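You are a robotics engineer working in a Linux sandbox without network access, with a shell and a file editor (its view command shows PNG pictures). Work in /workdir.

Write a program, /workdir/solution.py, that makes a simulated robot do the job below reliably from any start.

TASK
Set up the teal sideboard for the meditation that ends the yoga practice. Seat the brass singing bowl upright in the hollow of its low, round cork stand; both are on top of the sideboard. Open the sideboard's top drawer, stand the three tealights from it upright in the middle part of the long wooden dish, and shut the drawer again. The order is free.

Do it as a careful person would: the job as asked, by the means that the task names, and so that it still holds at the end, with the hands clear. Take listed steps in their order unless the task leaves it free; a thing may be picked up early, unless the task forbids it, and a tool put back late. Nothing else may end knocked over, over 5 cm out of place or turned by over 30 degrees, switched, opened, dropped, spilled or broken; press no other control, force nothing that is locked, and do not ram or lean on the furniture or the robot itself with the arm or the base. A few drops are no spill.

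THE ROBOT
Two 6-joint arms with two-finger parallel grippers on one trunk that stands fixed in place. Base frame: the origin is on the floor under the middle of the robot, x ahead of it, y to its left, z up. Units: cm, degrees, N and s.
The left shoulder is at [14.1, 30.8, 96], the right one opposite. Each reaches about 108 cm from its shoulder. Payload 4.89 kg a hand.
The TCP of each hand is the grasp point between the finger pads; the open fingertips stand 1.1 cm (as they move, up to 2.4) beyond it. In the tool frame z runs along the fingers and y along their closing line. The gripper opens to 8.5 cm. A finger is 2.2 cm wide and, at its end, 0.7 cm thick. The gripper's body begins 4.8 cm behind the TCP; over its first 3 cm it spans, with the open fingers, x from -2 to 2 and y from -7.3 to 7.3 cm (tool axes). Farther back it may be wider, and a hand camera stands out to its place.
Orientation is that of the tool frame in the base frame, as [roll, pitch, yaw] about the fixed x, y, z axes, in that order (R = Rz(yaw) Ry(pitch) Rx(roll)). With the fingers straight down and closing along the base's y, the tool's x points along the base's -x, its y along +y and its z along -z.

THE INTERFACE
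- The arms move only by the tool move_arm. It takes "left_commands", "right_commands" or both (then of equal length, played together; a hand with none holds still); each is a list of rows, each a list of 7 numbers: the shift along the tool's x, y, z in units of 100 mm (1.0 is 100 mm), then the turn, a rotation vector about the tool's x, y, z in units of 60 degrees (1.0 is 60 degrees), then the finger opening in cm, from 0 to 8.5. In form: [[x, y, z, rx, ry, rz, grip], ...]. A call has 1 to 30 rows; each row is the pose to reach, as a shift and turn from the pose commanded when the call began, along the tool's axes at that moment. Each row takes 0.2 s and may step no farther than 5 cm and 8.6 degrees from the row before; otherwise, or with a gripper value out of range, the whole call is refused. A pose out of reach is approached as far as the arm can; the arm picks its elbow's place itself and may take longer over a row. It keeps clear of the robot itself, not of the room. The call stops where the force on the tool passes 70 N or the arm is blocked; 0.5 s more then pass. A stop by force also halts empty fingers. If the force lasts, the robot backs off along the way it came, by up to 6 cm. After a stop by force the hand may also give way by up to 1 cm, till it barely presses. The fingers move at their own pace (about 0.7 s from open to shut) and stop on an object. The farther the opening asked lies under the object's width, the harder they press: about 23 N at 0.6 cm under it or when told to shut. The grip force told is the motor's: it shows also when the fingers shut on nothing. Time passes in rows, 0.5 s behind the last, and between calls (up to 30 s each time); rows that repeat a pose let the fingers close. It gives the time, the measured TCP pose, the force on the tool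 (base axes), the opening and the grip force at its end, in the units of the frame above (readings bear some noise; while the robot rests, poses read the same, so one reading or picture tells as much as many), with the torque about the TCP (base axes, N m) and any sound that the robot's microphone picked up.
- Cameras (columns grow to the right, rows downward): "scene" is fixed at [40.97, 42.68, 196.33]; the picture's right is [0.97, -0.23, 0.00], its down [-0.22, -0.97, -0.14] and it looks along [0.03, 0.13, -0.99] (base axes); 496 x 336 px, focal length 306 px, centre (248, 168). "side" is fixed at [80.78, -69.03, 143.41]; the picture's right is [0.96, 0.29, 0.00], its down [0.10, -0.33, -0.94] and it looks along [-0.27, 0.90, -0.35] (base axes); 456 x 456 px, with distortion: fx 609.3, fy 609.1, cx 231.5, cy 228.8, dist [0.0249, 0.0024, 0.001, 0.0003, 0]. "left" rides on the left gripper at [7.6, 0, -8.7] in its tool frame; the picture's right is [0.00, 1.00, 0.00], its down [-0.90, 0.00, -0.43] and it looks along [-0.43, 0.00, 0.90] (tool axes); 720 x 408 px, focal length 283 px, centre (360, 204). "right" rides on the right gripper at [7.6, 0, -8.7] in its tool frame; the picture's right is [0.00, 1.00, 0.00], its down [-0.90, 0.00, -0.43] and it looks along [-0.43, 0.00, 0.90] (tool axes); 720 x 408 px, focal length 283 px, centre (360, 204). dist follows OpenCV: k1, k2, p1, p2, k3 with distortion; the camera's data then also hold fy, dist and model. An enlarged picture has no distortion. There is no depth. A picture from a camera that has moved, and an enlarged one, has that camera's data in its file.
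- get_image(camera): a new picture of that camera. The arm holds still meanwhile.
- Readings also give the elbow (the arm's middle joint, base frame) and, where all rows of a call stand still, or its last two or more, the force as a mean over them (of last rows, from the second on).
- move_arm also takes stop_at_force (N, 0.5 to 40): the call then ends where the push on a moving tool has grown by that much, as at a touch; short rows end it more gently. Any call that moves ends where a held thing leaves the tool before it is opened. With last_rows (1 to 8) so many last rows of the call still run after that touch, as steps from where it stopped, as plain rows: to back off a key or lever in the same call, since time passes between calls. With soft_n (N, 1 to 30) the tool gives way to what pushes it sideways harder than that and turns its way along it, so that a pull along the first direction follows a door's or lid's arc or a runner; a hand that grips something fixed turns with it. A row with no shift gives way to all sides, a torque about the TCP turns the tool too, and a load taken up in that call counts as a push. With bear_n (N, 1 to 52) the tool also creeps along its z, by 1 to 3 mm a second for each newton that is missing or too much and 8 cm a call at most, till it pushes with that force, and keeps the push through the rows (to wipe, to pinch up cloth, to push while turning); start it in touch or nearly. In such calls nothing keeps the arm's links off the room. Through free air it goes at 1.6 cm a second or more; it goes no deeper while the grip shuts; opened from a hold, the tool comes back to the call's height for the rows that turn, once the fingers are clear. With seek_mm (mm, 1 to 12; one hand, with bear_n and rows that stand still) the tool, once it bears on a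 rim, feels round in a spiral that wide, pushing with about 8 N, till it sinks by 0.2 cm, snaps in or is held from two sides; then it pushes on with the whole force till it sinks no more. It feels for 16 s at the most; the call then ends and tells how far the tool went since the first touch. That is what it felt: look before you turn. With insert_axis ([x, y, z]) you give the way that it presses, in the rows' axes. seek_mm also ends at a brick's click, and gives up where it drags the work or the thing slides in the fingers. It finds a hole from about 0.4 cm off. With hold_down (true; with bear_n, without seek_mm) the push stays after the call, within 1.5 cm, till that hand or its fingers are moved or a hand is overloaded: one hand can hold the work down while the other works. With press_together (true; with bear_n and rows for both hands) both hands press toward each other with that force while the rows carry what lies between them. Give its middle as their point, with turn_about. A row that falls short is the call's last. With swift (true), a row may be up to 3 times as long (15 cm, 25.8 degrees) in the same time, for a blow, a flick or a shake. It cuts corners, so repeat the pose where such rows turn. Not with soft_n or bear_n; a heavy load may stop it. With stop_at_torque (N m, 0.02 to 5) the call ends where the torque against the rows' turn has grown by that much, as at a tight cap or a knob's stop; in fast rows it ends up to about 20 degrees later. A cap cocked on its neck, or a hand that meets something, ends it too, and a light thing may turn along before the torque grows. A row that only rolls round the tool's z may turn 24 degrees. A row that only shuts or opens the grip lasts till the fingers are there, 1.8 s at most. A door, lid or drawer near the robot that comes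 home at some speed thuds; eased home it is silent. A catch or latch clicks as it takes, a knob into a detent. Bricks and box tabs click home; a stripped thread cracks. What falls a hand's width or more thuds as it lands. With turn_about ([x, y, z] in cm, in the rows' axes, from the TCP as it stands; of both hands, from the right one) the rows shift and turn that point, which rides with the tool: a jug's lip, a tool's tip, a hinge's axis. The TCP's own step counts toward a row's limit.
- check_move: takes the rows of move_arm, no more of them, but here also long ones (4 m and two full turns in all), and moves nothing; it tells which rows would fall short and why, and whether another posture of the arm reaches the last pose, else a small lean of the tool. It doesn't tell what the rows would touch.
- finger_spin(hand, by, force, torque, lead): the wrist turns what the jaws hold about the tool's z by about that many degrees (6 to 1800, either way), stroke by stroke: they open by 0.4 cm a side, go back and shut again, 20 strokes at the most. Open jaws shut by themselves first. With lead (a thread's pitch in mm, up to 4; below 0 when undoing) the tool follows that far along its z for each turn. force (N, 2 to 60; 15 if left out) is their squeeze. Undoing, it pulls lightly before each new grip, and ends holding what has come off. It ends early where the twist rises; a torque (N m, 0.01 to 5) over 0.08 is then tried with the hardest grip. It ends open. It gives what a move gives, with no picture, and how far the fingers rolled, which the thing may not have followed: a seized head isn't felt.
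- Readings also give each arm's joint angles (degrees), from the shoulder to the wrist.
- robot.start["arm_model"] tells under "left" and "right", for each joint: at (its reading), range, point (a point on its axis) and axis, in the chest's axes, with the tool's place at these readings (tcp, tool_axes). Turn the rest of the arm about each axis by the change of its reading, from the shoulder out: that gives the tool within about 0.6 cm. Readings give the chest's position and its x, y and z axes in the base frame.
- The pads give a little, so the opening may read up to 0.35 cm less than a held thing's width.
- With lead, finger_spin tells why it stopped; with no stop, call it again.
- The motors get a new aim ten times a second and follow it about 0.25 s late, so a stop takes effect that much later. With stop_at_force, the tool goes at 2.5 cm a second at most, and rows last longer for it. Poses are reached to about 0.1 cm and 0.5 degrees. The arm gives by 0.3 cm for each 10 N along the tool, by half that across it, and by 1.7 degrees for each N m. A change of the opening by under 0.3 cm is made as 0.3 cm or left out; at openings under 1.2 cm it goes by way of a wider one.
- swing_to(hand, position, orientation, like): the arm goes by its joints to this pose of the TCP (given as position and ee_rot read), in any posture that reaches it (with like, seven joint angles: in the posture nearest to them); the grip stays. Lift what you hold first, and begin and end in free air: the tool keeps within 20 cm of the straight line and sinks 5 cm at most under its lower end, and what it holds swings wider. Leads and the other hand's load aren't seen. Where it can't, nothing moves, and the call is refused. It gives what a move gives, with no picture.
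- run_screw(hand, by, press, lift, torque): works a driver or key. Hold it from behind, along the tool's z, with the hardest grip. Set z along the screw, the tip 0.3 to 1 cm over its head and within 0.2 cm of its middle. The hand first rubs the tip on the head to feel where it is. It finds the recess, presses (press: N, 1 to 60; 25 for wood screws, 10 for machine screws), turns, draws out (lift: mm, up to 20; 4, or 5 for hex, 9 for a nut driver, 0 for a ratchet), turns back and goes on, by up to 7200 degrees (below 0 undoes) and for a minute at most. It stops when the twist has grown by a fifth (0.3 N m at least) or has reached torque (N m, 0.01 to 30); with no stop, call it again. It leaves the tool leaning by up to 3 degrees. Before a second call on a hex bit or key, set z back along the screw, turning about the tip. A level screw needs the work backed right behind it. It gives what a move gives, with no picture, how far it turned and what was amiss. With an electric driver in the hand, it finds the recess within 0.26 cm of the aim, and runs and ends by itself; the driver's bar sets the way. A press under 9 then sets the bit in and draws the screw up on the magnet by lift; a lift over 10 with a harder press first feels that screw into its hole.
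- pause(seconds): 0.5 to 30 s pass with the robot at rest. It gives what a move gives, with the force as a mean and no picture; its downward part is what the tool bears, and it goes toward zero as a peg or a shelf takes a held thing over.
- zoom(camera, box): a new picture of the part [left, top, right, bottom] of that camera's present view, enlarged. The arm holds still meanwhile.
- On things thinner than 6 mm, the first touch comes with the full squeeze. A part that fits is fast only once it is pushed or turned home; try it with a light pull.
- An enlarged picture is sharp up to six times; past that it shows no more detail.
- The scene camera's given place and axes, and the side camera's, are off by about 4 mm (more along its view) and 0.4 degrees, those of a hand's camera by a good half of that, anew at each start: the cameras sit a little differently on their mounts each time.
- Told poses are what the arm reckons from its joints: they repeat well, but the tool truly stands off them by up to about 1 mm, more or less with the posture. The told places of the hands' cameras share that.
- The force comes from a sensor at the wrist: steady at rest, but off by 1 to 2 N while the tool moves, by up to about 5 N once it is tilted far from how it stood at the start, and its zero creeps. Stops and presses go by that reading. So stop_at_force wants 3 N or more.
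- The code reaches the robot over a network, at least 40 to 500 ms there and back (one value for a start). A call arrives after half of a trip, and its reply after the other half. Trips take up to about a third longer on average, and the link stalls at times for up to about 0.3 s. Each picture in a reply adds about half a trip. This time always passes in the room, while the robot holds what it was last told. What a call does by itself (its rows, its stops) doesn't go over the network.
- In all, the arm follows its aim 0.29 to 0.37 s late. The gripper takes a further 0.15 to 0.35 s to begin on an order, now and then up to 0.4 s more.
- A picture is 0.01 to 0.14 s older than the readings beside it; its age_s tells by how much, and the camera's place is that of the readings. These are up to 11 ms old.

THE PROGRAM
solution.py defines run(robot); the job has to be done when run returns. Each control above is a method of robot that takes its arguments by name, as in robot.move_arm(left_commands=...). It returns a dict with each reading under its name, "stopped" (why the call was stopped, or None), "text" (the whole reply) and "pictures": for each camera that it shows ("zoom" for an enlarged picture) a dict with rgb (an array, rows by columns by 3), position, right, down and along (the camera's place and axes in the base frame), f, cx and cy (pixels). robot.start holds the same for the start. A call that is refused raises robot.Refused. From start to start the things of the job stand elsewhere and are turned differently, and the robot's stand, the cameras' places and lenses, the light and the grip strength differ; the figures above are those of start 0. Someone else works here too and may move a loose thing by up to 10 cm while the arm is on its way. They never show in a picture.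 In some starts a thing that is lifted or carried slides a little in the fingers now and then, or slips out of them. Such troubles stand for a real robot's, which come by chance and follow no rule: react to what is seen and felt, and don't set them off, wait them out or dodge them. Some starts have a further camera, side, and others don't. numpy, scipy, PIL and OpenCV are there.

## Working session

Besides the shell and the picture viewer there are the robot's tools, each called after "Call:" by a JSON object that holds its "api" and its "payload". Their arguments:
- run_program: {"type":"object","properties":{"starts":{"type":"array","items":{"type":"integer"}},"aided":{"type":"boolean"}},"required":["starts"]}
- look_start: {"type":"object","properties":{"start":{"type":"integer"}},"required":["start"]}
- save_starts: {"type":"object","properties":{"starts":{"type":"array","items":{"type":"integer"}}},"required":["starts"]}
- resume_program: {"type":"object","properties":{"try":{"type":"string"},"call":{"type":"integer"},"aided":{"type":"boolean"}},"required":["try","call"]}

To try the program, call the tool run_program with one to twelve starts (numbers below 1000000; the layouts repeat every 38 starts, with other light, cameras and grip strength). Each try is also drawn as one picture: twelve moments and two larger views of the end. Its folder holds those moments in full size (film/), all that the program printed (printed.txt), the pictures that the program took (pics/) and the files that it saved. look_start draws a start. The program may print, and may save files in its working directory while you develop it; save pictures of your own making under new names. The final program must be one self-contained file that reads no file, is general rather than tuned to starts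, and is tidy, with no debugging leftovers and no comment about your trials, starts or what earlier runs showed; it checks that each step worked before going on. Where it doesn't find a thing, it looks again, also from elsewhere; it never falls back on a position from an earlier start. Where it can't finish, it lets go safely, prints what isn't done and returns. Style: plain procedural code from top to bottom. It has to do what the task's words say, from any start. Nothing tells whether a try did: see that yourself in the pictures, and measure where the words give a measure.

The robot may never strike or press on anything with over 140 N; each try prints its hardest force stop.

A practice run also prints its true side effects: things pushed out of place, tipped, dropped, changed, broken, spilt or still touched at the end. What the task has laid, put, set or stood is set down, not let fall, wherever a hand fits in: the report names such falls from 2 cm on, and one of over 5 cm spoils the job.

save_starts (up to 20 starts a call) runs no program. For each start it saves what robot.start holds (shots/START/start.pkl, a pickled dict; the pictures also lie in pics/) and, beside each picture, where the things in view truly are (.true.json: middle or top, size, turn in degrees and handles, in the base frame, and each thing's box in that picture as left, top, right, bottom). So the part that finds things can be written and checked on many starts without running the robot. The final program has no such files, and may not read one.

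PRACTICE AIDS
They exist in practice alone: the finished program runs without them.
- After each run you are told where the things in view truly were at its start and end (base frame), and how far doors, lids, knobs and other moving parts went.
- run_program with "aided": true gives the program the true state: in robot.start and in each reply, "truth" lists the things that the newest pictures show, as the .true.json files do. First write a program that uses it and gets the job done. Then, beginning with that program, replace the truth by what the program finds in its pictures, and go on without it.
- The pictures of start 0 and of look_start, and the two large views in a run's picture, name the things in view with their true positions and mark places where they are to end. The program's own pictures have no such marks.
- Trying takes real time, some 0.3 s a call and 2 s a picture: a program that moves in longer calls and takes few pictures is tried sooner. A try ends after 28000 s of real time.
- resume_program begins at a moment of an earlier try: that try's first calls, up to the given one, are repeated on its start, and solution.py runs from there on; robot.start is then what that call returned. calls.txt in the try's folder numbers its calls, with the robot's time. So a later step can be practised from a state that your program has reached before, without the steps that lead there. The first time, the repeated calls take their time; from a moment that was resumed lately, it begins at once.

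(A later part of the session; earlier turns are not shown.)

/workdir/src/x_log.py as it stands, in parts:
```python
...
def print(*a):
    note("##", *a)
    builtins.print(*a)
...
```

Call:
{"api": "run_program", "payload": {"starts": [52101,52102,52103,52104,52105,52106,52107,52108,52109,52110,52111,52112]}}

```text
start 52101: the program ran to its end; ended at 440 s after 171 calls; force stops 0; side effects: none; picture: runs/050_start52101/film.png
truly, at the start (base frame, cm): singing bowl middle [92.4, 30.1, 94.7], turned -11.0 degrees; bowl ring top [94.1, 9.4, 91.3], turned 61.0 degrees; top drawer of the sideboard middle [78.1, -10.0, 78.3], slid to 0.0 (shut 0.0, open 24.0); long dish top [78.2, 0.5, 91.3], turned -90.0 degrees; lace runner middle [69.8, -12.3, 90.5], its own corners [[65.4, 41.9, 90.6], [64.9, -66.0, 90.6], [73.4, -66.5, 90.6], [73.8, 41.5, 90.6]], 100% lying open; round white shell middle [77.0, -34.8, 99.9], turned -165.0 degrees; candle glass middle [81.2, -24.2, 98.0], turned -90.0 degrees; pale blue candle middle [81.2, -24.2, 96.6], turned -90.0 degrees; small wooden plinth middle [77.5, -34.2, 93.6], turned -100.0 degrees; long wooden dish middle [78.2, 0.5, 93.0], turned -90.0 degrees
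truly, at the end (base frame, cm): singing bowl middle [91.7, 9.3, 95.7], turned -6.0 degrees; bowl ring top [91.7, 9.3, 91.3], turned 60.0 degrees; top drawer of the sideboard middle [78.1, -10.0, 78.3], slid to -0.0 (shut 0.0, open 24.0); tealight middle [78.2, 6.5, 92.1], turned 79.0 degrees; long dish top [78.2, 0.5, 91.3], turned -90.0 degrees; tealight middle [78.0, 0.5, 92.1], turned -99.0 degrees; tealight middle [78.4, -5.5, 92.1], turned -150.0 degrees; white conch shell middle [77.7, -55.3, 96.8], turned -145.0 degrees; ink flower tile middle [81.6, 49.5, 98.7], turned -122.0 degrees
truly, parts that move: top drawer of the sideboard slides from 0 (shut) to 240 (open) mm: 0 at the start, 0 to 240 on the way, -0 at the end; second drawer of the sideboard slides from 0 (shut) to 240 (open) mm: 0 at the start, 0 to 0 on the way, 0 at the end; middle drawer of the sideboard slides from 0 (shut) to 240 (open) mm: 0 at the start, 0 to 0 on the way, 0 at the end; left glass door of the sideboard turns from 0 (shut) to 105 (open) degrees: 0 at the start, 0 to 0 on the way, 0 at the end; right glass door of the sideboard turns from 0 (shut) to 105 (open) degrees: 0 at the start, 0 to 0 on the way, 0 at the end

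start 52102: the program ran to its end; ended at 440 s after 173 calls; force stops 0; side effects: none; picture: runs/050_start52102/film.png
truly, at the start (base frame, cm): singing bowl middle [91.4, 31.0, 94.7], turned 98.0 degrees; bowl ring top [93.2, 11.4, 91.3], turned 155.0 degrees; top drawer of the sideboard middle [78.1, -10.0, 78.3], slid to 0.0 (shut 0.0, open 24.0); long dish top [78.2, 0.5, 91.3], turned -90.0 degrees; lace runner middle [69.8, -12.3, 90.5], its own corners [[65.4, 42.0, 90.6], [64.9, -66.0, 90.6], [73.4, -66.5, 90.6], [73.8, 41.5, 90.6]], 100% lying open; round white shell middle [77.0, -34.8, 99.9], turned -165.0 degrees
truly, at the end (base frame, cm): singing bowl middle [92.2, 11.2, 95.6], turned 105.0 degrees; bowl ring top [92.1, 11.2, 91.3], turned 154.0 degrees; top drawer of the sideboard middle [78.1, -10.0, 78.3], slid to 0.0 (shut 0.0, open 24.0); tealight middle [78.1, 0.6, 92.1], turned -117.0 degrees; long dish top [78.2, 0.5, 91.3], turned -90.0 degrees; tealight middle [78.1, -5.4, 92.1], turned -3.0 degrees; tealight middle [78.1, 6.5, 92.1], turned 113.0 degrees; white conch shell middle [77.7, -55.3, 96.8], turned -145.0 degrees; ink flower tile middle [81.6, 49.5, 98.7], turned -122.0 degrees
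truly, parts that move: top drawer of the sideboard slides from 0 (shut) to 240 (open) mm: 0 at the start, 0 to 240 on the way, 0 at the end; second drawer of the sideboard slides from 0 (shut) to 240 (open) mm: 0 at the start, 0 to 0 on the way, 0 at the end; middle drawer of the sideboard slides from 0 (shut) to 240 (open) mm: 0 at the start, 0 to 0 on the way, 0 at the end; right glass door of the sideboard turns from 0 (shut) to 105 (open) degrees: 0 at the start, 0 to 0 on the way, 0 at the end; left glass door of the sideboard turns from 0 (shut) to 105 (open) degrees: 0 at the start, 0 to 0 on the way, 0 at the end

start 52103: the program ran to its end; ended at 405 s after 168 calls; force stops 0; side effects: none; picture: runs/050_start52103/film.png
truly, at the start (base frame, cm): singing bowl middle [91.8, 31.2, 94.7], turned 177.0 degrees; bowl ring top [93.1, 12.0, 91.3], turned -132.0 degrees; top drawer of the sideboard middle [78.1, -10.0, 78.3], slid to 0.0 (shut 0.0, open 24.0); long dish top [78.2, 0.5, 91.3], turned -90.0 degrees; ink flower tile middle [81.6, 49.5, 98.7], turned -122.0 degrees; cork lid middle [92.5, 51.0, 126.6], turned -90.0 degrees; lace runner middle [69.8, -12.3, 90.5], its own corners [[65.4, 41.9, 90.6], [64.9, -66.0, 90.6], [73.4, -66.5, 90.6], [73.8, 41.5, 90.6]], 100% lying open; tall glass jar middle [92.5, 51.0, 107.7], turned -90.0 degrees; blue speckled glass ball middle [92.5, 51.0, 133.9], turned -90.0 degrees; round white shell middle [77.0, -34.8, 99.9], turned -165.0 degrees
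truly, at the end (base frame, cm): singing bowl middle [91.8, 11.8, 95.6], turned -178.0 degrees; bowl ring top [91.8, 11.8, 91.3], turned -132.0 degrees; top drawer of the sideboard middle [78.1, -10.0, 78.3], slid to 0.0 (shut 0.0, open 24.0); tealight middle [78.1, 0.5, 92.1], turned 156.0 degrees; long dish top [78.2, 0.5, 91.3], turned -90.0 degrees; tealight middle [78.1, -5.4, 92.1], turned -89.0 degrees; tealight middle [78.0, 6.5, 92.1], turned 9.0 degrees; white conch shell middle [77.7, -55.3, 96.8], turned -145.0 degrees; ink flower tile middle [81.6, 49.5, 98.7], turned -122.0 degrees
truly, parts that move: top drawer of the sideboard slides from 0 (shut) to 240 (open) mm: 0 at the start, 0 to 240 on the way, 0 at the end; second drawer of the sideboard slides from 0 (shut) to 240 (open) mm: 0 at the start, 0 to 0 on the way, 0 at the end; middle drawer of the sideboard slides from 0 (shut) to 240 (open) mm: 0 at the start, 0 to 0 on the way, 0 at the end; right glass door of the sideboard turns from 0 (shut) to 105 (open) degrees: 0 at the start, 0 to 0 on the way, 0 at the end; left glass door of the sideboard turns from 0 (shut) to 105 (open) degrees: 0 at the start, 0 to 0 on the way, 0 at the end

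start 52104: the program ran to its end; ended at 465 s after 207 calls; force stops 0; side effects: none; picture: runs/050_start52104/film.png
truly, at the start (base frame, cm): singing bowl middle [87.1, 29.6, 94.7], turned 103.0 degrees; bowl ring top [89.2, 6.0, 91.3], turned 40.0 degrees; top drawer of the sideboard middle [73.1, -10.0, 78.3], slid to 0.0 (shut 0.0, open 24.0); long dish top [73.2, 0.5, 91.3], turned -90.0 degrees; lace runner middle [64.8, -12.3, 90.5], its own corners [[60.4, 41.9, 90.6], [59.9, -66.0, 90.6], [68.4, -66.5, 90.6], [68.8, 41.5, 90.6]], 100% lying open; round white shell middle [72.0, -34.8, 99.9], turned -165.0 degrees; candle glass middle [76.2, -24.2, 98.0], turned -90.0 degrees; pale blue candle middle [76.2, -24.2, 96.6], turned -90.0 degrees; small wooden plinth middle [72.5, -34.2, 93.6], turned -100.0 degrees; long wooden dish middle [73.2, 0.5, 93.0], turned -90.0 degrees; sailboat picture in the dark frame middle [88.5, -42.0, 107.8], turned -97.0 degrees; ink flower tile middle [76.6, 49.5, 98.7], turned -122.0 degrees
truly, at the end (base frame, cm): singing bowl middle [87.3, 5.9, 95.7], turned 106.0 degrees; bowl ring top [87.2, 5.9, 91.3], turned 40.0 degrees; top drawer of the sideboard middle [73.1, -10.0, 78.3], slid to 0.0 (shut 0.0, open 24.0); tealight middle [73.2, -5.3, 92.1], turned 178.0 degrees; long dish top [73.2, 0.5, 91.3], turned -90.0 degrees; tealight middle [73.2, 6.8, 92.1], turned 172.0 degrees; tealight middle [73.1, 0.8, 92.1], turned -46.0 degrees; white conch shell middle [72.7, -55.3, 96.8], turned -145.0 degrees; ink flower tile middle [76.6, 49.5, 98.7], turned -122.0 degrees; cork lid middle [87.5, 51.0, 126.6], turned -90.0 degrees; carved stopper middle [85.0, 80.0, 102.1], turned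 -90.0 degrees
truly, parts that move: top drawer of the sideboard slides from 0 (shut) to 240 (open) mm: 0 at the start, 0 to 240 on the way, 0 at the end; second drawer of the sideboard slides from 0 (shut) to 240 (open) mm: 0 at the start, 0 to 0 on the way, 0 at the end; middle drawer of the sideboard slides from 0 (shut) to 240 (open) mm: 0 at the start, 0 to 0 on the way, 0 at the end; left glass door of the sideboard turns from 0 (shut) to 105 (open) degrees: 0 at the start, 0 to 0 on the way, 0 at the end; right glass door of the sideboard turns from 0 (shut) to 105 (open) degrees: 0 at the start, 0 to 0 on the way, 0 at the end
Setback: the right arm was stopped: stopped in row 5 (right hand): the held thing left the tool; the commanded pose is now the measured one.

start 52105: the program ran to its end; ended at 376 s after 154 calls; force stops 0; side effects: none; picture: runs/050_start52105/film.png
truly, at the start (base frame, cm): singing bowl middle [79.0, 26.0, 94.7], turned -90.0 degrees; bowl ring top [87.5, 7.9, 91.3], turned 34.0 degrees; top drawer of the sideboard middle [73.1, -15.0, 78.3], slid to 0.0 (shut 0.0, open 24.0); long dish top [73.2, -4.5, 91.3], turned -90.0 degrees; ink flower tile middle [76.6, 44.5, 98.7], turned -122.0 degrees; lace runner middle [64.8, -17.3, 90.5], its own corners [[60.4, 36.9, 90.6], [59.9, -71.0, 90.6], [68.4, -71.5, 90.6], [68.8, 36.5, 90.6]], 100% lying open; long wooden dish middle [73.2, -4.5, 93.0], turned -90.0 degrees; cork lid middle [87.5, 46.0, 126.6], turned -90.0 degrees; tall glass jar middle [87.5, 46.0, 107.7], turned -90.0 degrees
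truly, at the end (base frame, cm): singing bowl middle [86.6, 7.7, 95.7], turned -86.0 degrees; bowl ring top [86.6, 7.7, 91.3], turned 35.0 degrees; top drawer of the sideboard middle [73.1, -15.0, 78.3], slid to 0.0 (shut 0.0, open 24.0); tealight middle [73.0, -10.5, 92.1], turned 35.0 degrees; long dish top [73.2, -4.5, 91.3], turned -90.0 degrees; tealight middle [73.1, 1.4, 92.1], turned -31.0 degrees; tealight middle [73.1, -4.6, 92.1], turned 134.0 degrees; white conch shell middle [72.7, -60.3, 96.8], turned -145.0 degrees; carved stopper middle [85.0, 75.0, 102.1], turned -90.0 degrees; ink flower tile middle [76.6, 44.5, 98.7], turned -122.0 degrees; cork lid middle [87.5, 46.0, 126.6], turned -90.0 degrees; round white shell middle [72.0, -39.8, 99.9], turned -165.0 degrees; blue speckled glass ball middle [87.5, 46.0, 133.9], turned -90.0 degrees
truly, parts that move: top drawer of the sideboard slides from 0 (shut) to 240 (open) mm: 0 at the start, 0 to 240 on the way, 0 at the end; second drawer of the sideboard slides from 0 (shut) to 240 (open) mm: 0 at the start, 0 to 0 on the way, 0 at the end; middle drawer of the sideboard slides from 0 (shut) to 240 (open) mm: 0 at the start, 0 to 0 on the way, 0 at the end; left glass door of the sideboard turns from 0 (shut) to 105 (open) degrees: 0 at the start, 0 to 0 on the way, 0 at the end; right glass door of the sideboard turns from 0 (shut) to 105 (open) degrees: 0 at the start, 0 to 0 on the way, 0 at the end

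start 52106: the program ran to its end; ended at 466 s after 176 calls; force stops 0; side effects: none; picture: runs/050_start52106/film.png
truly, at the start (base frame, cm): singing bowl middle [80.8, 25.8, 94.7], turned -175.0 degrees; bowl ring top [89.5, 7.2, 91.3], turned -39.0 degrees; top drawer of the sideboard middle [73.1, -15.0, 78.3], slid to 0.0 (shut 0.0, open 24.0); long dish top [73.2, -4.5, 91.3], turned -90.0 degrees; round white shell middle [72.0, -39.8, 99.9], turned -165.0 degrees; lace runner middle [64.8, -17.3, 90.5], its own corners [[60.4, 37.0, 90.6], [59.9, -71.0, 90.6], [68.4, -71.5, 90.6], [68.8, 36.5, 90.6]], 100% lying open; candle glass middle [76.2, -29.2, 98.0], turned -90.0 degrees; pale blue candle middle [76.2, -29.2, 96.6], turned -90.0 degrees; small wooden plinth middle [72.5, -39.2, 93.6], turned -100.0 degrees; sailboat picture in the dark frame middle [88.5, -47.0, 107.8], turned -97.0 degrees; long wooden dish middle [73.2, -4.5, 93.0], turned -90.0 degrees
truly, at the end (base frame, cm): singing bowl middle [86.8, 7.0, 95.6], turned -171.0 degrees; bowl ring top [86.8, 7.0, 91.3], turned -38.0 degrees; top drawer of the sideboard middle [73.1, -15.0, 78.3], slid to -0.0 (shut 0.0, open 24.0); tealight middle [73.1, 1.5, 92.1], turned 156.0 degrees; long dish top [73.2, -4.5, 91.3], turned -90.0 degrees; tealight middle [73.0, -10.5, 92.1], turned 129.0 degrees; tealight middle [73.1, -4.5, 92.1], turned -134.0 degrees; white conch shell middle [72.7, -60.3, 96.8], turned -145.0 degrees; carved stopper middle [85.0, 75.0, 102.1], turned -90.0 degrees; ink flower tile middle [76.6, 44.5, 98.7], turned -122.0 degrees; cork lid middle [87.5, 46.0, 126.6], turned -90.0 degrees; round white shell middle [72.0, -39.8,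 99.9], turned -165.0 degrees; blue speckled glass ball middle [87.5, 46.0, 133.9], turned -90.0 degrees
truly, parts that move: top drawer of the sideboard slides from 0 (shut) to 240 (open) mm: 0 at the start, 0 to 240 on the way, -0 at the end; second drawer of the sideboard slides from 0 (shut) to 240 (open) mm: 0 at the start, 0 to 0 on the way, 0 at the end; middle drawer of the sideboard slides from 0 (shut) to 240 (open) mm: 0 at the start, 0 to 0 on the way, 0 at the end; left glass door of the sideboard turns from 0 (shut) to 105 (open) degrees: 0 at the start, 0 to 0 on the way, 0 at the end; right glass door of the sideboard turns from 0 (shut) to 105 (open) degrees: 0 at the start, 0 to 0 on the way, 0 at the end

start 52107: the program ran to its end; ended at 378 s after 154 calls; force stops 0; side effects: none; picture: runs/050_start52107/film.png
truly, at the start (base frame, cm): singing bowl middle [89.1, 27.1, 94.7], turned 12.0 degrees; bowl ring top [90.9, -0.6, 91.3], turned 102.0 degrees; top drawer of the sideboard middle [73.1, -15.0, 78.3], slid to 0.0 (shut 0.0, open 24.0); long dish top [73.2, -4.5, 91.3], turned -90.0 degrees; round white shell middle [72.0, -39.8, 99.9], turned -165.0 degrees; lace runner middle [64.8, -17.3, 90.5], its own corners [[60.4, 36.9, 90.6], [59.9, -71.0, 90.6], [68.4, -71.5, 90.6], [68.8, 36.5, 90.6]], 100% lying open; candle glass middle [76.2, -29.2, 98.0], turned -90.0 degrees; pale blue candle middle [76.2, -29.2, 96.6], turned -90.0 degrees; small wooden plinth middle [72.5, -39.2, 93.6], turned -100.0 degrees
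truly, at the end (base frame, cm): singing bowl middle [87.2, -0.8, 95.6], turned 14.0 degrees; bowl ring top [87.2, -0.8, 91.3], turned 102.0 degrees; top drawer of the sideboard middle [73.1, -15.0, 78.3], slid to 0.0 (shut 0.0, open 24.0); tealight middle [73.1, 1.5, 92.1], turned -21.0 degrees; long dish top [73.2, -4.5, 91.3], turned -90.0 degrees; tealight middle [73.3, -10.5, 92.1], turned -170.0 degrees; tealight middle [73.1, -4.5, 92.1], turned -26.0 degrees; white conch shell middle [72.7, -60.3, 96.8], turned -145.0 degrees; carved stopper middle [85.0, 75.0, 102.1], turned -90.0 degrees; ink flower tile middle [76.6, 44.5, 98.7], turned -122.0 degrees; cork lid middle [87.5, 46.0, 126.6], turned -90.0 degrees; round white shell middle [72.0, -39.8, 99.9], turned -165.0 degrees; blue speckled glass ball middle [87.5, 46.0, 133.9], turned -90.0 degrees
truly, parts that move: top drawer of the sideboard slides from 0 (shut) to 240 (open) mm: 0 at the start, 0 to 240 on the way, 0 at the end; second drawer of the sideboard slides from 0 (shut) to 240 (open) mm: 0 at the start, 0 to 0 on the way, 0 at the end; middle drawer of the sideboard slides from 0 (shut) to 240 (open) mm: 0 at the start, 0 to 0 on the way, 0 at the end; left glass door of the sideboard turns from 0 (shut) to 105 (open) degrees: 0 at the start, 0 to 0 on the way, 0 at the end; right glass door of the sideboard turns from 0 (shut) to 105 (open) degrees: 0 at the start, 0 to 0 on the way, 0 at the end

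start 52108: the program ran to its end; ended at 438 s after 169 calls; force stops 0; side effects: none; picture: runs/050_start52108/film.png
truly, at the start (base frame, cm): singing bowl middle [98.6, 26.8, 94.7], turned -81.0 degrees; bowl ring top [98.1, 7.0, 91.3], turned 3.0 degrees; top drawer of the sideboard middle [83.1, -15.0, 78.3], slid to 0.0 (shut 0.0, open 24.0); long dish top [83.2, -4.5, 91.3], turned -90.0 degrees; lace runner middle [74.8, -17.3, 90.5], its own corners [[70.4, 36.9, 90.6], [69.9, -71.0, 90.6], [78.4, -71.5, 90.6], [78.8, 36.5, 90.6]], 100% lying open; round white shell middle [82.0, -39.8, 99.9], turned -165.0 degrees; candle glass middle [86.2, -29.2, 98.0], turned -90.0 degrees; pale blue candle middle [86.2, -29.2, 96.6], turned -90.0 degrees
truly, at the end (base frame, cm): singing bowl middle [97.0, 6.9, 95.6], turned -75.0 degrees; bowl ring top [97.0, 6.9, 91.3], turned 3.0 degrees; top drawer of the sideboard middle [83.1, -15.0, 78.3], slid to -0.0 (shut 0.0, open 24.0); tealight middle [83.0, -10.5, 92.1], turned 74.0 degrees; long dish top [83.2, -4.5, 91.3], turned -90.0 degrees; tealight middle [83.1, 1.4, 92.1], turned 152.0 degrees; tealight middle [83.2, -4.5, 92.1], turned 174.0 degrees
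truly, parts that move: top drawer of the sideboard slides from 0 (shut) to 240 (open) mm: 0 at the start, 0 to 240 on the way, -0 at the end; second drawer of the sideboard slides from 0 (shut) to 240 (open) mm: 0 at the start, 0 to 0 on the way, 0 at the end; middle drawer of the sideboard slides from 0 (shut) to 240 (open) mm: 0 at the start, 0 to 0 on the way, 0 at the end; left glass door of the sideboard turns from 0 (shut) to 105 (open) degrees: 0 at the start, 0 to 0 on the way, 0 at the end; right glass door of the sideboard turns from 0 (shut) to 105 (open) degrees: 0 at the start, 0 to 0 on the way, 0 at the end

start 52109: the program ran to its end; ended at 403 s after 164 calls; force stops 0; side effects: none; picture: runs/050_start52109/film.png
truly, at the start (base frame, cm): singing bowl middle [80.4, 25.9, 94.7], turned -76.0 degrees; bowl ring top [87.0, -2.4, 91.3], turned -115.0 degrees; top drawer of the sideboard middle [73.1, -15.0, 78.3], slid to 0.0 (shut 0.0, open 24.0); long dish top [73.2, -4.5, 91.3], turned -90.0 degrees; ink flower tile middle [76.6, 44.5, 98.7], turned -122.0 degrees; lace runner middle [64.8, -17.3, 90.5], its own corners [[60.4, 36.9, 90.6], [59.9, -71.0, 90.6], [68.4, -71.5, 90.6], [68.8, 36.5, 90.6]], 100% lying open; long wooden dish middle [73.2, -4.5, 93.0], turned -90.0 degrees; cork lid middle [87.5, 46.0, 126.6], turned -90.0 degrees; tall glass jar middle [87.5, 46.0, 107.7], turned -90.0 degrees
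truly, at the end (base frame, cm): singing bowl middle [86.8, -2.5, 95.6], turned -73.0 degrees; bowl ring top [86.8, -2.5, 91.3], turned -115.0 degrees; top drawer of the sideboard middle [73.1, -15.0, 78.3], slid to 0.0 (shut 0.0, open 24.0); tealight middle [73.1, 1.6, 92.1], turned 135.0 degrees; long dish top [73.2, -4.5, 91.3], turned -90.0 degrees; tealight middle [73.2, -10.4, 92.1], turned -153.0 degrees; tealight middle [73.1, -4.4, 92.1], turned -46.0 degrees; white conch shell middle [72.7, -60.3, 96.8], turned -145.0 degrees; carved stopper middle [85.0, 75.0, 102.1], turned -90.0 degrees; ink flower tile middle [76.6, 44.5, 98.7], turned -122.0 degrees; cork lid middle [87.5, 46.0, 126.6], turned -90.0 degrees; round white shell middle [72.0, -39.8, 99.9], turned -165.0 degrees; blue speckled glass ball middle [87.5, 46.0, 133.9], turned -90.0 degrees
truly, parts that move: top drawer of the sideboard slides from 0 (shut) to 240 (open) mm: 0 at the start, 0 to 240 on the way, 0 at the end; second drawer of the sideboard slides from 0 (shut) to 240 (open) mm: 0 at the start, 0 to 0 on the way, 0 at the end; middle drawer of the sideboard slides from 0 (shut) to 240 (open) mm: 0 at the start, 0 to 0 on the way, 0 at the end; left glass door of the sideboard turns from 0 (shut) to 105 (open) degrees: 0 at the start, 0 to 0 on the way, 0 at the end; right glass door of the sideboard turns from 0 (shut) to 105 (open) degrees: 0 at the start, 0 to 0 on the way, 0 at the end

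start 52110: the program ran to its end; ended at 384 s after 144 calls; force stops 0; side effects: none; picture: runs/050_start52110/film.png
truly, at the start (base frame, cm): singing bowl middle [98.8, 22.5, 94.7], turned 17.0 degrees; bowl ring top [96.5, 3.0, 91.3], turned -90.0 degrees; top drawer of the sideboard middle [83.1, -15.0, 78.3], slid to 0.0 (shut 0.0, open 24.0); long dish top [83.2, -4.5, 91.3], turned -90.0 degrees; lace runner middle [74.8, -17.3, 90.5], its own corners [[70.4, 36.9, 90.6], [69.9, -71.0, 90.6], [78.4, -71.5, 90.6], [78.8, 36.5, 90.6]], 100% lying open; round white shell middle [82.0, -39.8, 99.9], turned -165.0 degrees
truly, at the end (base frame, cm): singing bowl middle [96.6, 2.7, 95.6], turned 22.0 degrees; bowl ring top [96.6, 2.7, 91.3], turned -90.0 degrees; top drawer of the sideboard middle [83.1, -15.0, 78.3], slid to -0.0 (shut 0.0, open 24.0); tealight middle [83.1, -4.4, 92.1], turned 44.0 degrees; long dish top [83.2, -4.5, 91.3], turned -90.0 degrees; tealight middle [83.1, 1.5, 92.1], turned 177.0 degrees; tealight middle [83.1, -10.3, 92.1], turned 40.0 degrees
truly, parts that move: top drawer of the sideboard slides from 0 (shut) to 240 (open) mm: 0 at the start, 0 to 240 on the way, -0 at the end; second drawer of the sideboard slides from 0 (shut) to 240 (open) mm: 0 at the start, 0 to 0 on the way, 0 at the end; middle drawer of the sideboard slides from 0 (shut) to 240 (open) mm: 0 at the start, 0 to 0 on the way, 0 at the end; right glass door of the sideboard turns from 0 (shut) to 105 (open) degrees: 0 at the start, 0 to 0 on the way, 0 at the end; left glass door of the sideboard turns from 0 (shut) to 105 (open) degrees: 0 at the start, 0 to 0 on the way, 0 at the end

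start 52111: the program ran to its end; ended at 405 s after 167 calls; force stops 0; side effects: none; picture: runs/050_start52111/film.png
truly, at the start (base frame, cm): singing bowl middle [89.0, 20.7, 94.7], turned 165.0 degrees; bowl ring top [89.8, 1.1, 91.3], turned -10.0 degrees; top drawer of the sideboard middle [73.1, -20.0, 78.3], slid to 0.0 (shut 0.0, open 24.0); long dish top [69.7, -6.4, 91.4], turned -86.0 degrees; lace runner middle [64.8, -22.3, 90.5], its own corners [[60.4, 31.9, 90.6], [59.9, -76.0, 90.6], [68.4, -76.5, 90.6], [68.8, 31.5, 90.6]], 100% lying open; round white shell middle [72.0, -44.8, 99.9], turned -165.0 degrees; candle glass middle [76.2, -34.2, 98.0], turned -90.0 degrees; pale blue candle middle [76.2, -34.2, 96.6], turned -90.0 degrees; small wooden plinth middle [72.5, -44.2, 93.6], turned -100.0 degrees; long wooden dish middle [69.7, -6.4, 93.1], turned -86.0 degrees
truly, at the end (base frame, cm): singing bowl middle [87.0, 0.9, 95.6], turned 170.0 degrees; bowl ring top [87.0, 0.9, 91.3], turned -10.0 degrees; top drawer of the sideboard middle [73.1, -20.0, 78.3], slid to -0.0 (shut 0.0, open 24.0); tealight middle [70.0, -12.4, 92.2], turned 25.0 degrees; long dish top [69.9, -6.4, 91.4], turned -87.0 degrees; tealight middle [69.4, -0.4, 92.2], turned 88.0 degrees; tealight middle [69.9, -6.4, 92.2], turned -59.0 degrees; white conch shell middle [72.7, -65.3, 96.8], turned -145.0 degrees; round white shell middle [72.0, -44.8, 99.9], turned -165.0 degrees; carved stopper middle [85.0, 70.0, 102.1], turned -90.0 degrees; sailboat picture in the dark frame middle [88.5, -52.0, 107.8], turned -97.0 degrees
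truly, parts that move: top drawer of the sideboard slides from 0 (shut) to 240 (open) mm: 0 at the start, 0 to 240 on the way, -0 at the end; second drawer of the sideboard slides from 0 (shut) to 240 (open) mm: 0 at the start, 0 to 0 on the way, 0 at the end; middle drawer of the sideboard slides from 0 (shut) to 240 (open) mm: 0 at the start, 0 to 0 on the way, 0 at the end; left glass door of the sideboard turns from 0 (shut) to 105 (open) degrees: 0 at the start, 0 to 0 on the way, 0 at the end

start 52112: the program ran to its end; ended at 416 s after 173 calls; force stops 0; side effects: none; picture: runs/050_start52112/film.png
truly, at the start (base frame, cm): singing bowl middle [84.7, 31.4, 94.7], turned -83.0 degrees; bowl ring top [90.5, 13.2, 91.3], turned -119.0 degrees; top drawer of the sideboard middle [73.1, -10.0, 78.3], slid to 0.0 (shut 0.0, open 24.0); long dish top [73.2, 0.5, 91.3], turned -90.0 degrees; lace runner middle [64.8, -12.3, 90.5], its own corners [[60.4, 42.0, 90.6], [59.9, -66.0, 90.6], [68.4, -66.5, 90.6], [68.8, 41.5, 90.6]], 100% lying open; ink flower tile middle [76.6, 49.5, 98.7], turned -122.0 degrees; round white shell middle [72.0, -34.8, 99.9], turned -165.0 degrees; long wooden dish middle [73.2, 0.5, 93.0], turned -90.0 degrees; candle glass middle [76.2, -24.2, 98.0], turned -90.0 degrees; pale blue candle middle [76.2, -24.2, 96.6], turned -90.0 degrees
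truly, at the end (base frame, cm): singing bowl middle [86.9, 13.1, 95.6], turned -76.0 degrees; bowl ring top [86.9, 13.1, 91.3], turned -119.0 degrees; top drawer of the sideboard middle [73.1, -10.0, 78.3], slid to -0.0 (shut 0.0, open 24.0); tealight middle [73.1, 6.5, 92.1], turned 126.0 degrees; long dish top [73.2, 0.5, 91.3], turned -90.0 degrees; tealight middle [73.0, -5.4, 92.1], turned -11.0 degrees; tealight middle [73.2, 0.5, 92.1], turned -142.0 degrees; white conch shell middle [72.7, -55.3, 96.8], turned -145.0 degrees; ink flower tile middle [76.6, 49.5, 98.7], turned -122.0 degrees; cork lid middle [87.5, 51.0, 126.6], turned -90.0 degrees; carved stopper middle [85.0, 80.0, 102.1], turned -90.0 degrees
truly, parts that move: top drawer of the sideboard slides from 0 (shut) to 240 (open) mm: 0 at the start, 0 to 240 on the way, -0 at the end; second drawer of the sideboard slides from 0 (shut) to 240 (open) mm: 0 at the start, 0 to 0 on the way, 0 at the end; middle drawer of the sideboard slides from 0 (shut) to 240 (open) mm: 0 at the start, 0 to 0 on the way, 0 at the end; left glass door of the sideboard turns from 0 (shut) to 105 (open) degrees: 0 at the start, 0 to 0 on the way, 0 at the end
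```

```bash
cd /workdir; cmp solution.py keep/solution_v4.py && echo same; python - <<'E'
from PIL import Image, ImageDraw
import glob, json
fs=[f for f in sorted(glob.glob('runs/050_start52104/pics/*.png')) if ('right' in f or 'zoom' in f) and not f.split('/')[-1].startswith('000')]
print([f.split('/')[-1][:-4] for f in fs], len(fs))
W,H=320,181
cols=5; rows=(len(fs)+cols-1)//cols
im=Image.new('RGB',(W*cols,H*rows))
for i,f in enumerate(fs):
    t=Image.open(f).convert('RGB'); t.thumbnail((W,H)); ImageDraw.Draw(t).text((3,3),f.split('/')[-1][:-4],fill=(255,255,0)); im.paste(t,((i%cols)*W,(i//cols)*H))
im.save('view/slip_52104.png')
E
```

```text
same
['030_right', '034_right', '040_right', '043_right', '044_zoom', '051_right', '056_right', '062_right', '065_right', '070_right', '074_right', '075_zoom', '081_right', '089_right', '092_right', '096_right', '099_right', '100_zoom', '105_right', '110_right', '115_right', '118_right', '120_right', '134_right', '136_right', '149_right', '151_right', '156_right', '159_right', '160_zoom', '166_right', '170_right', '176_right'] 33
```

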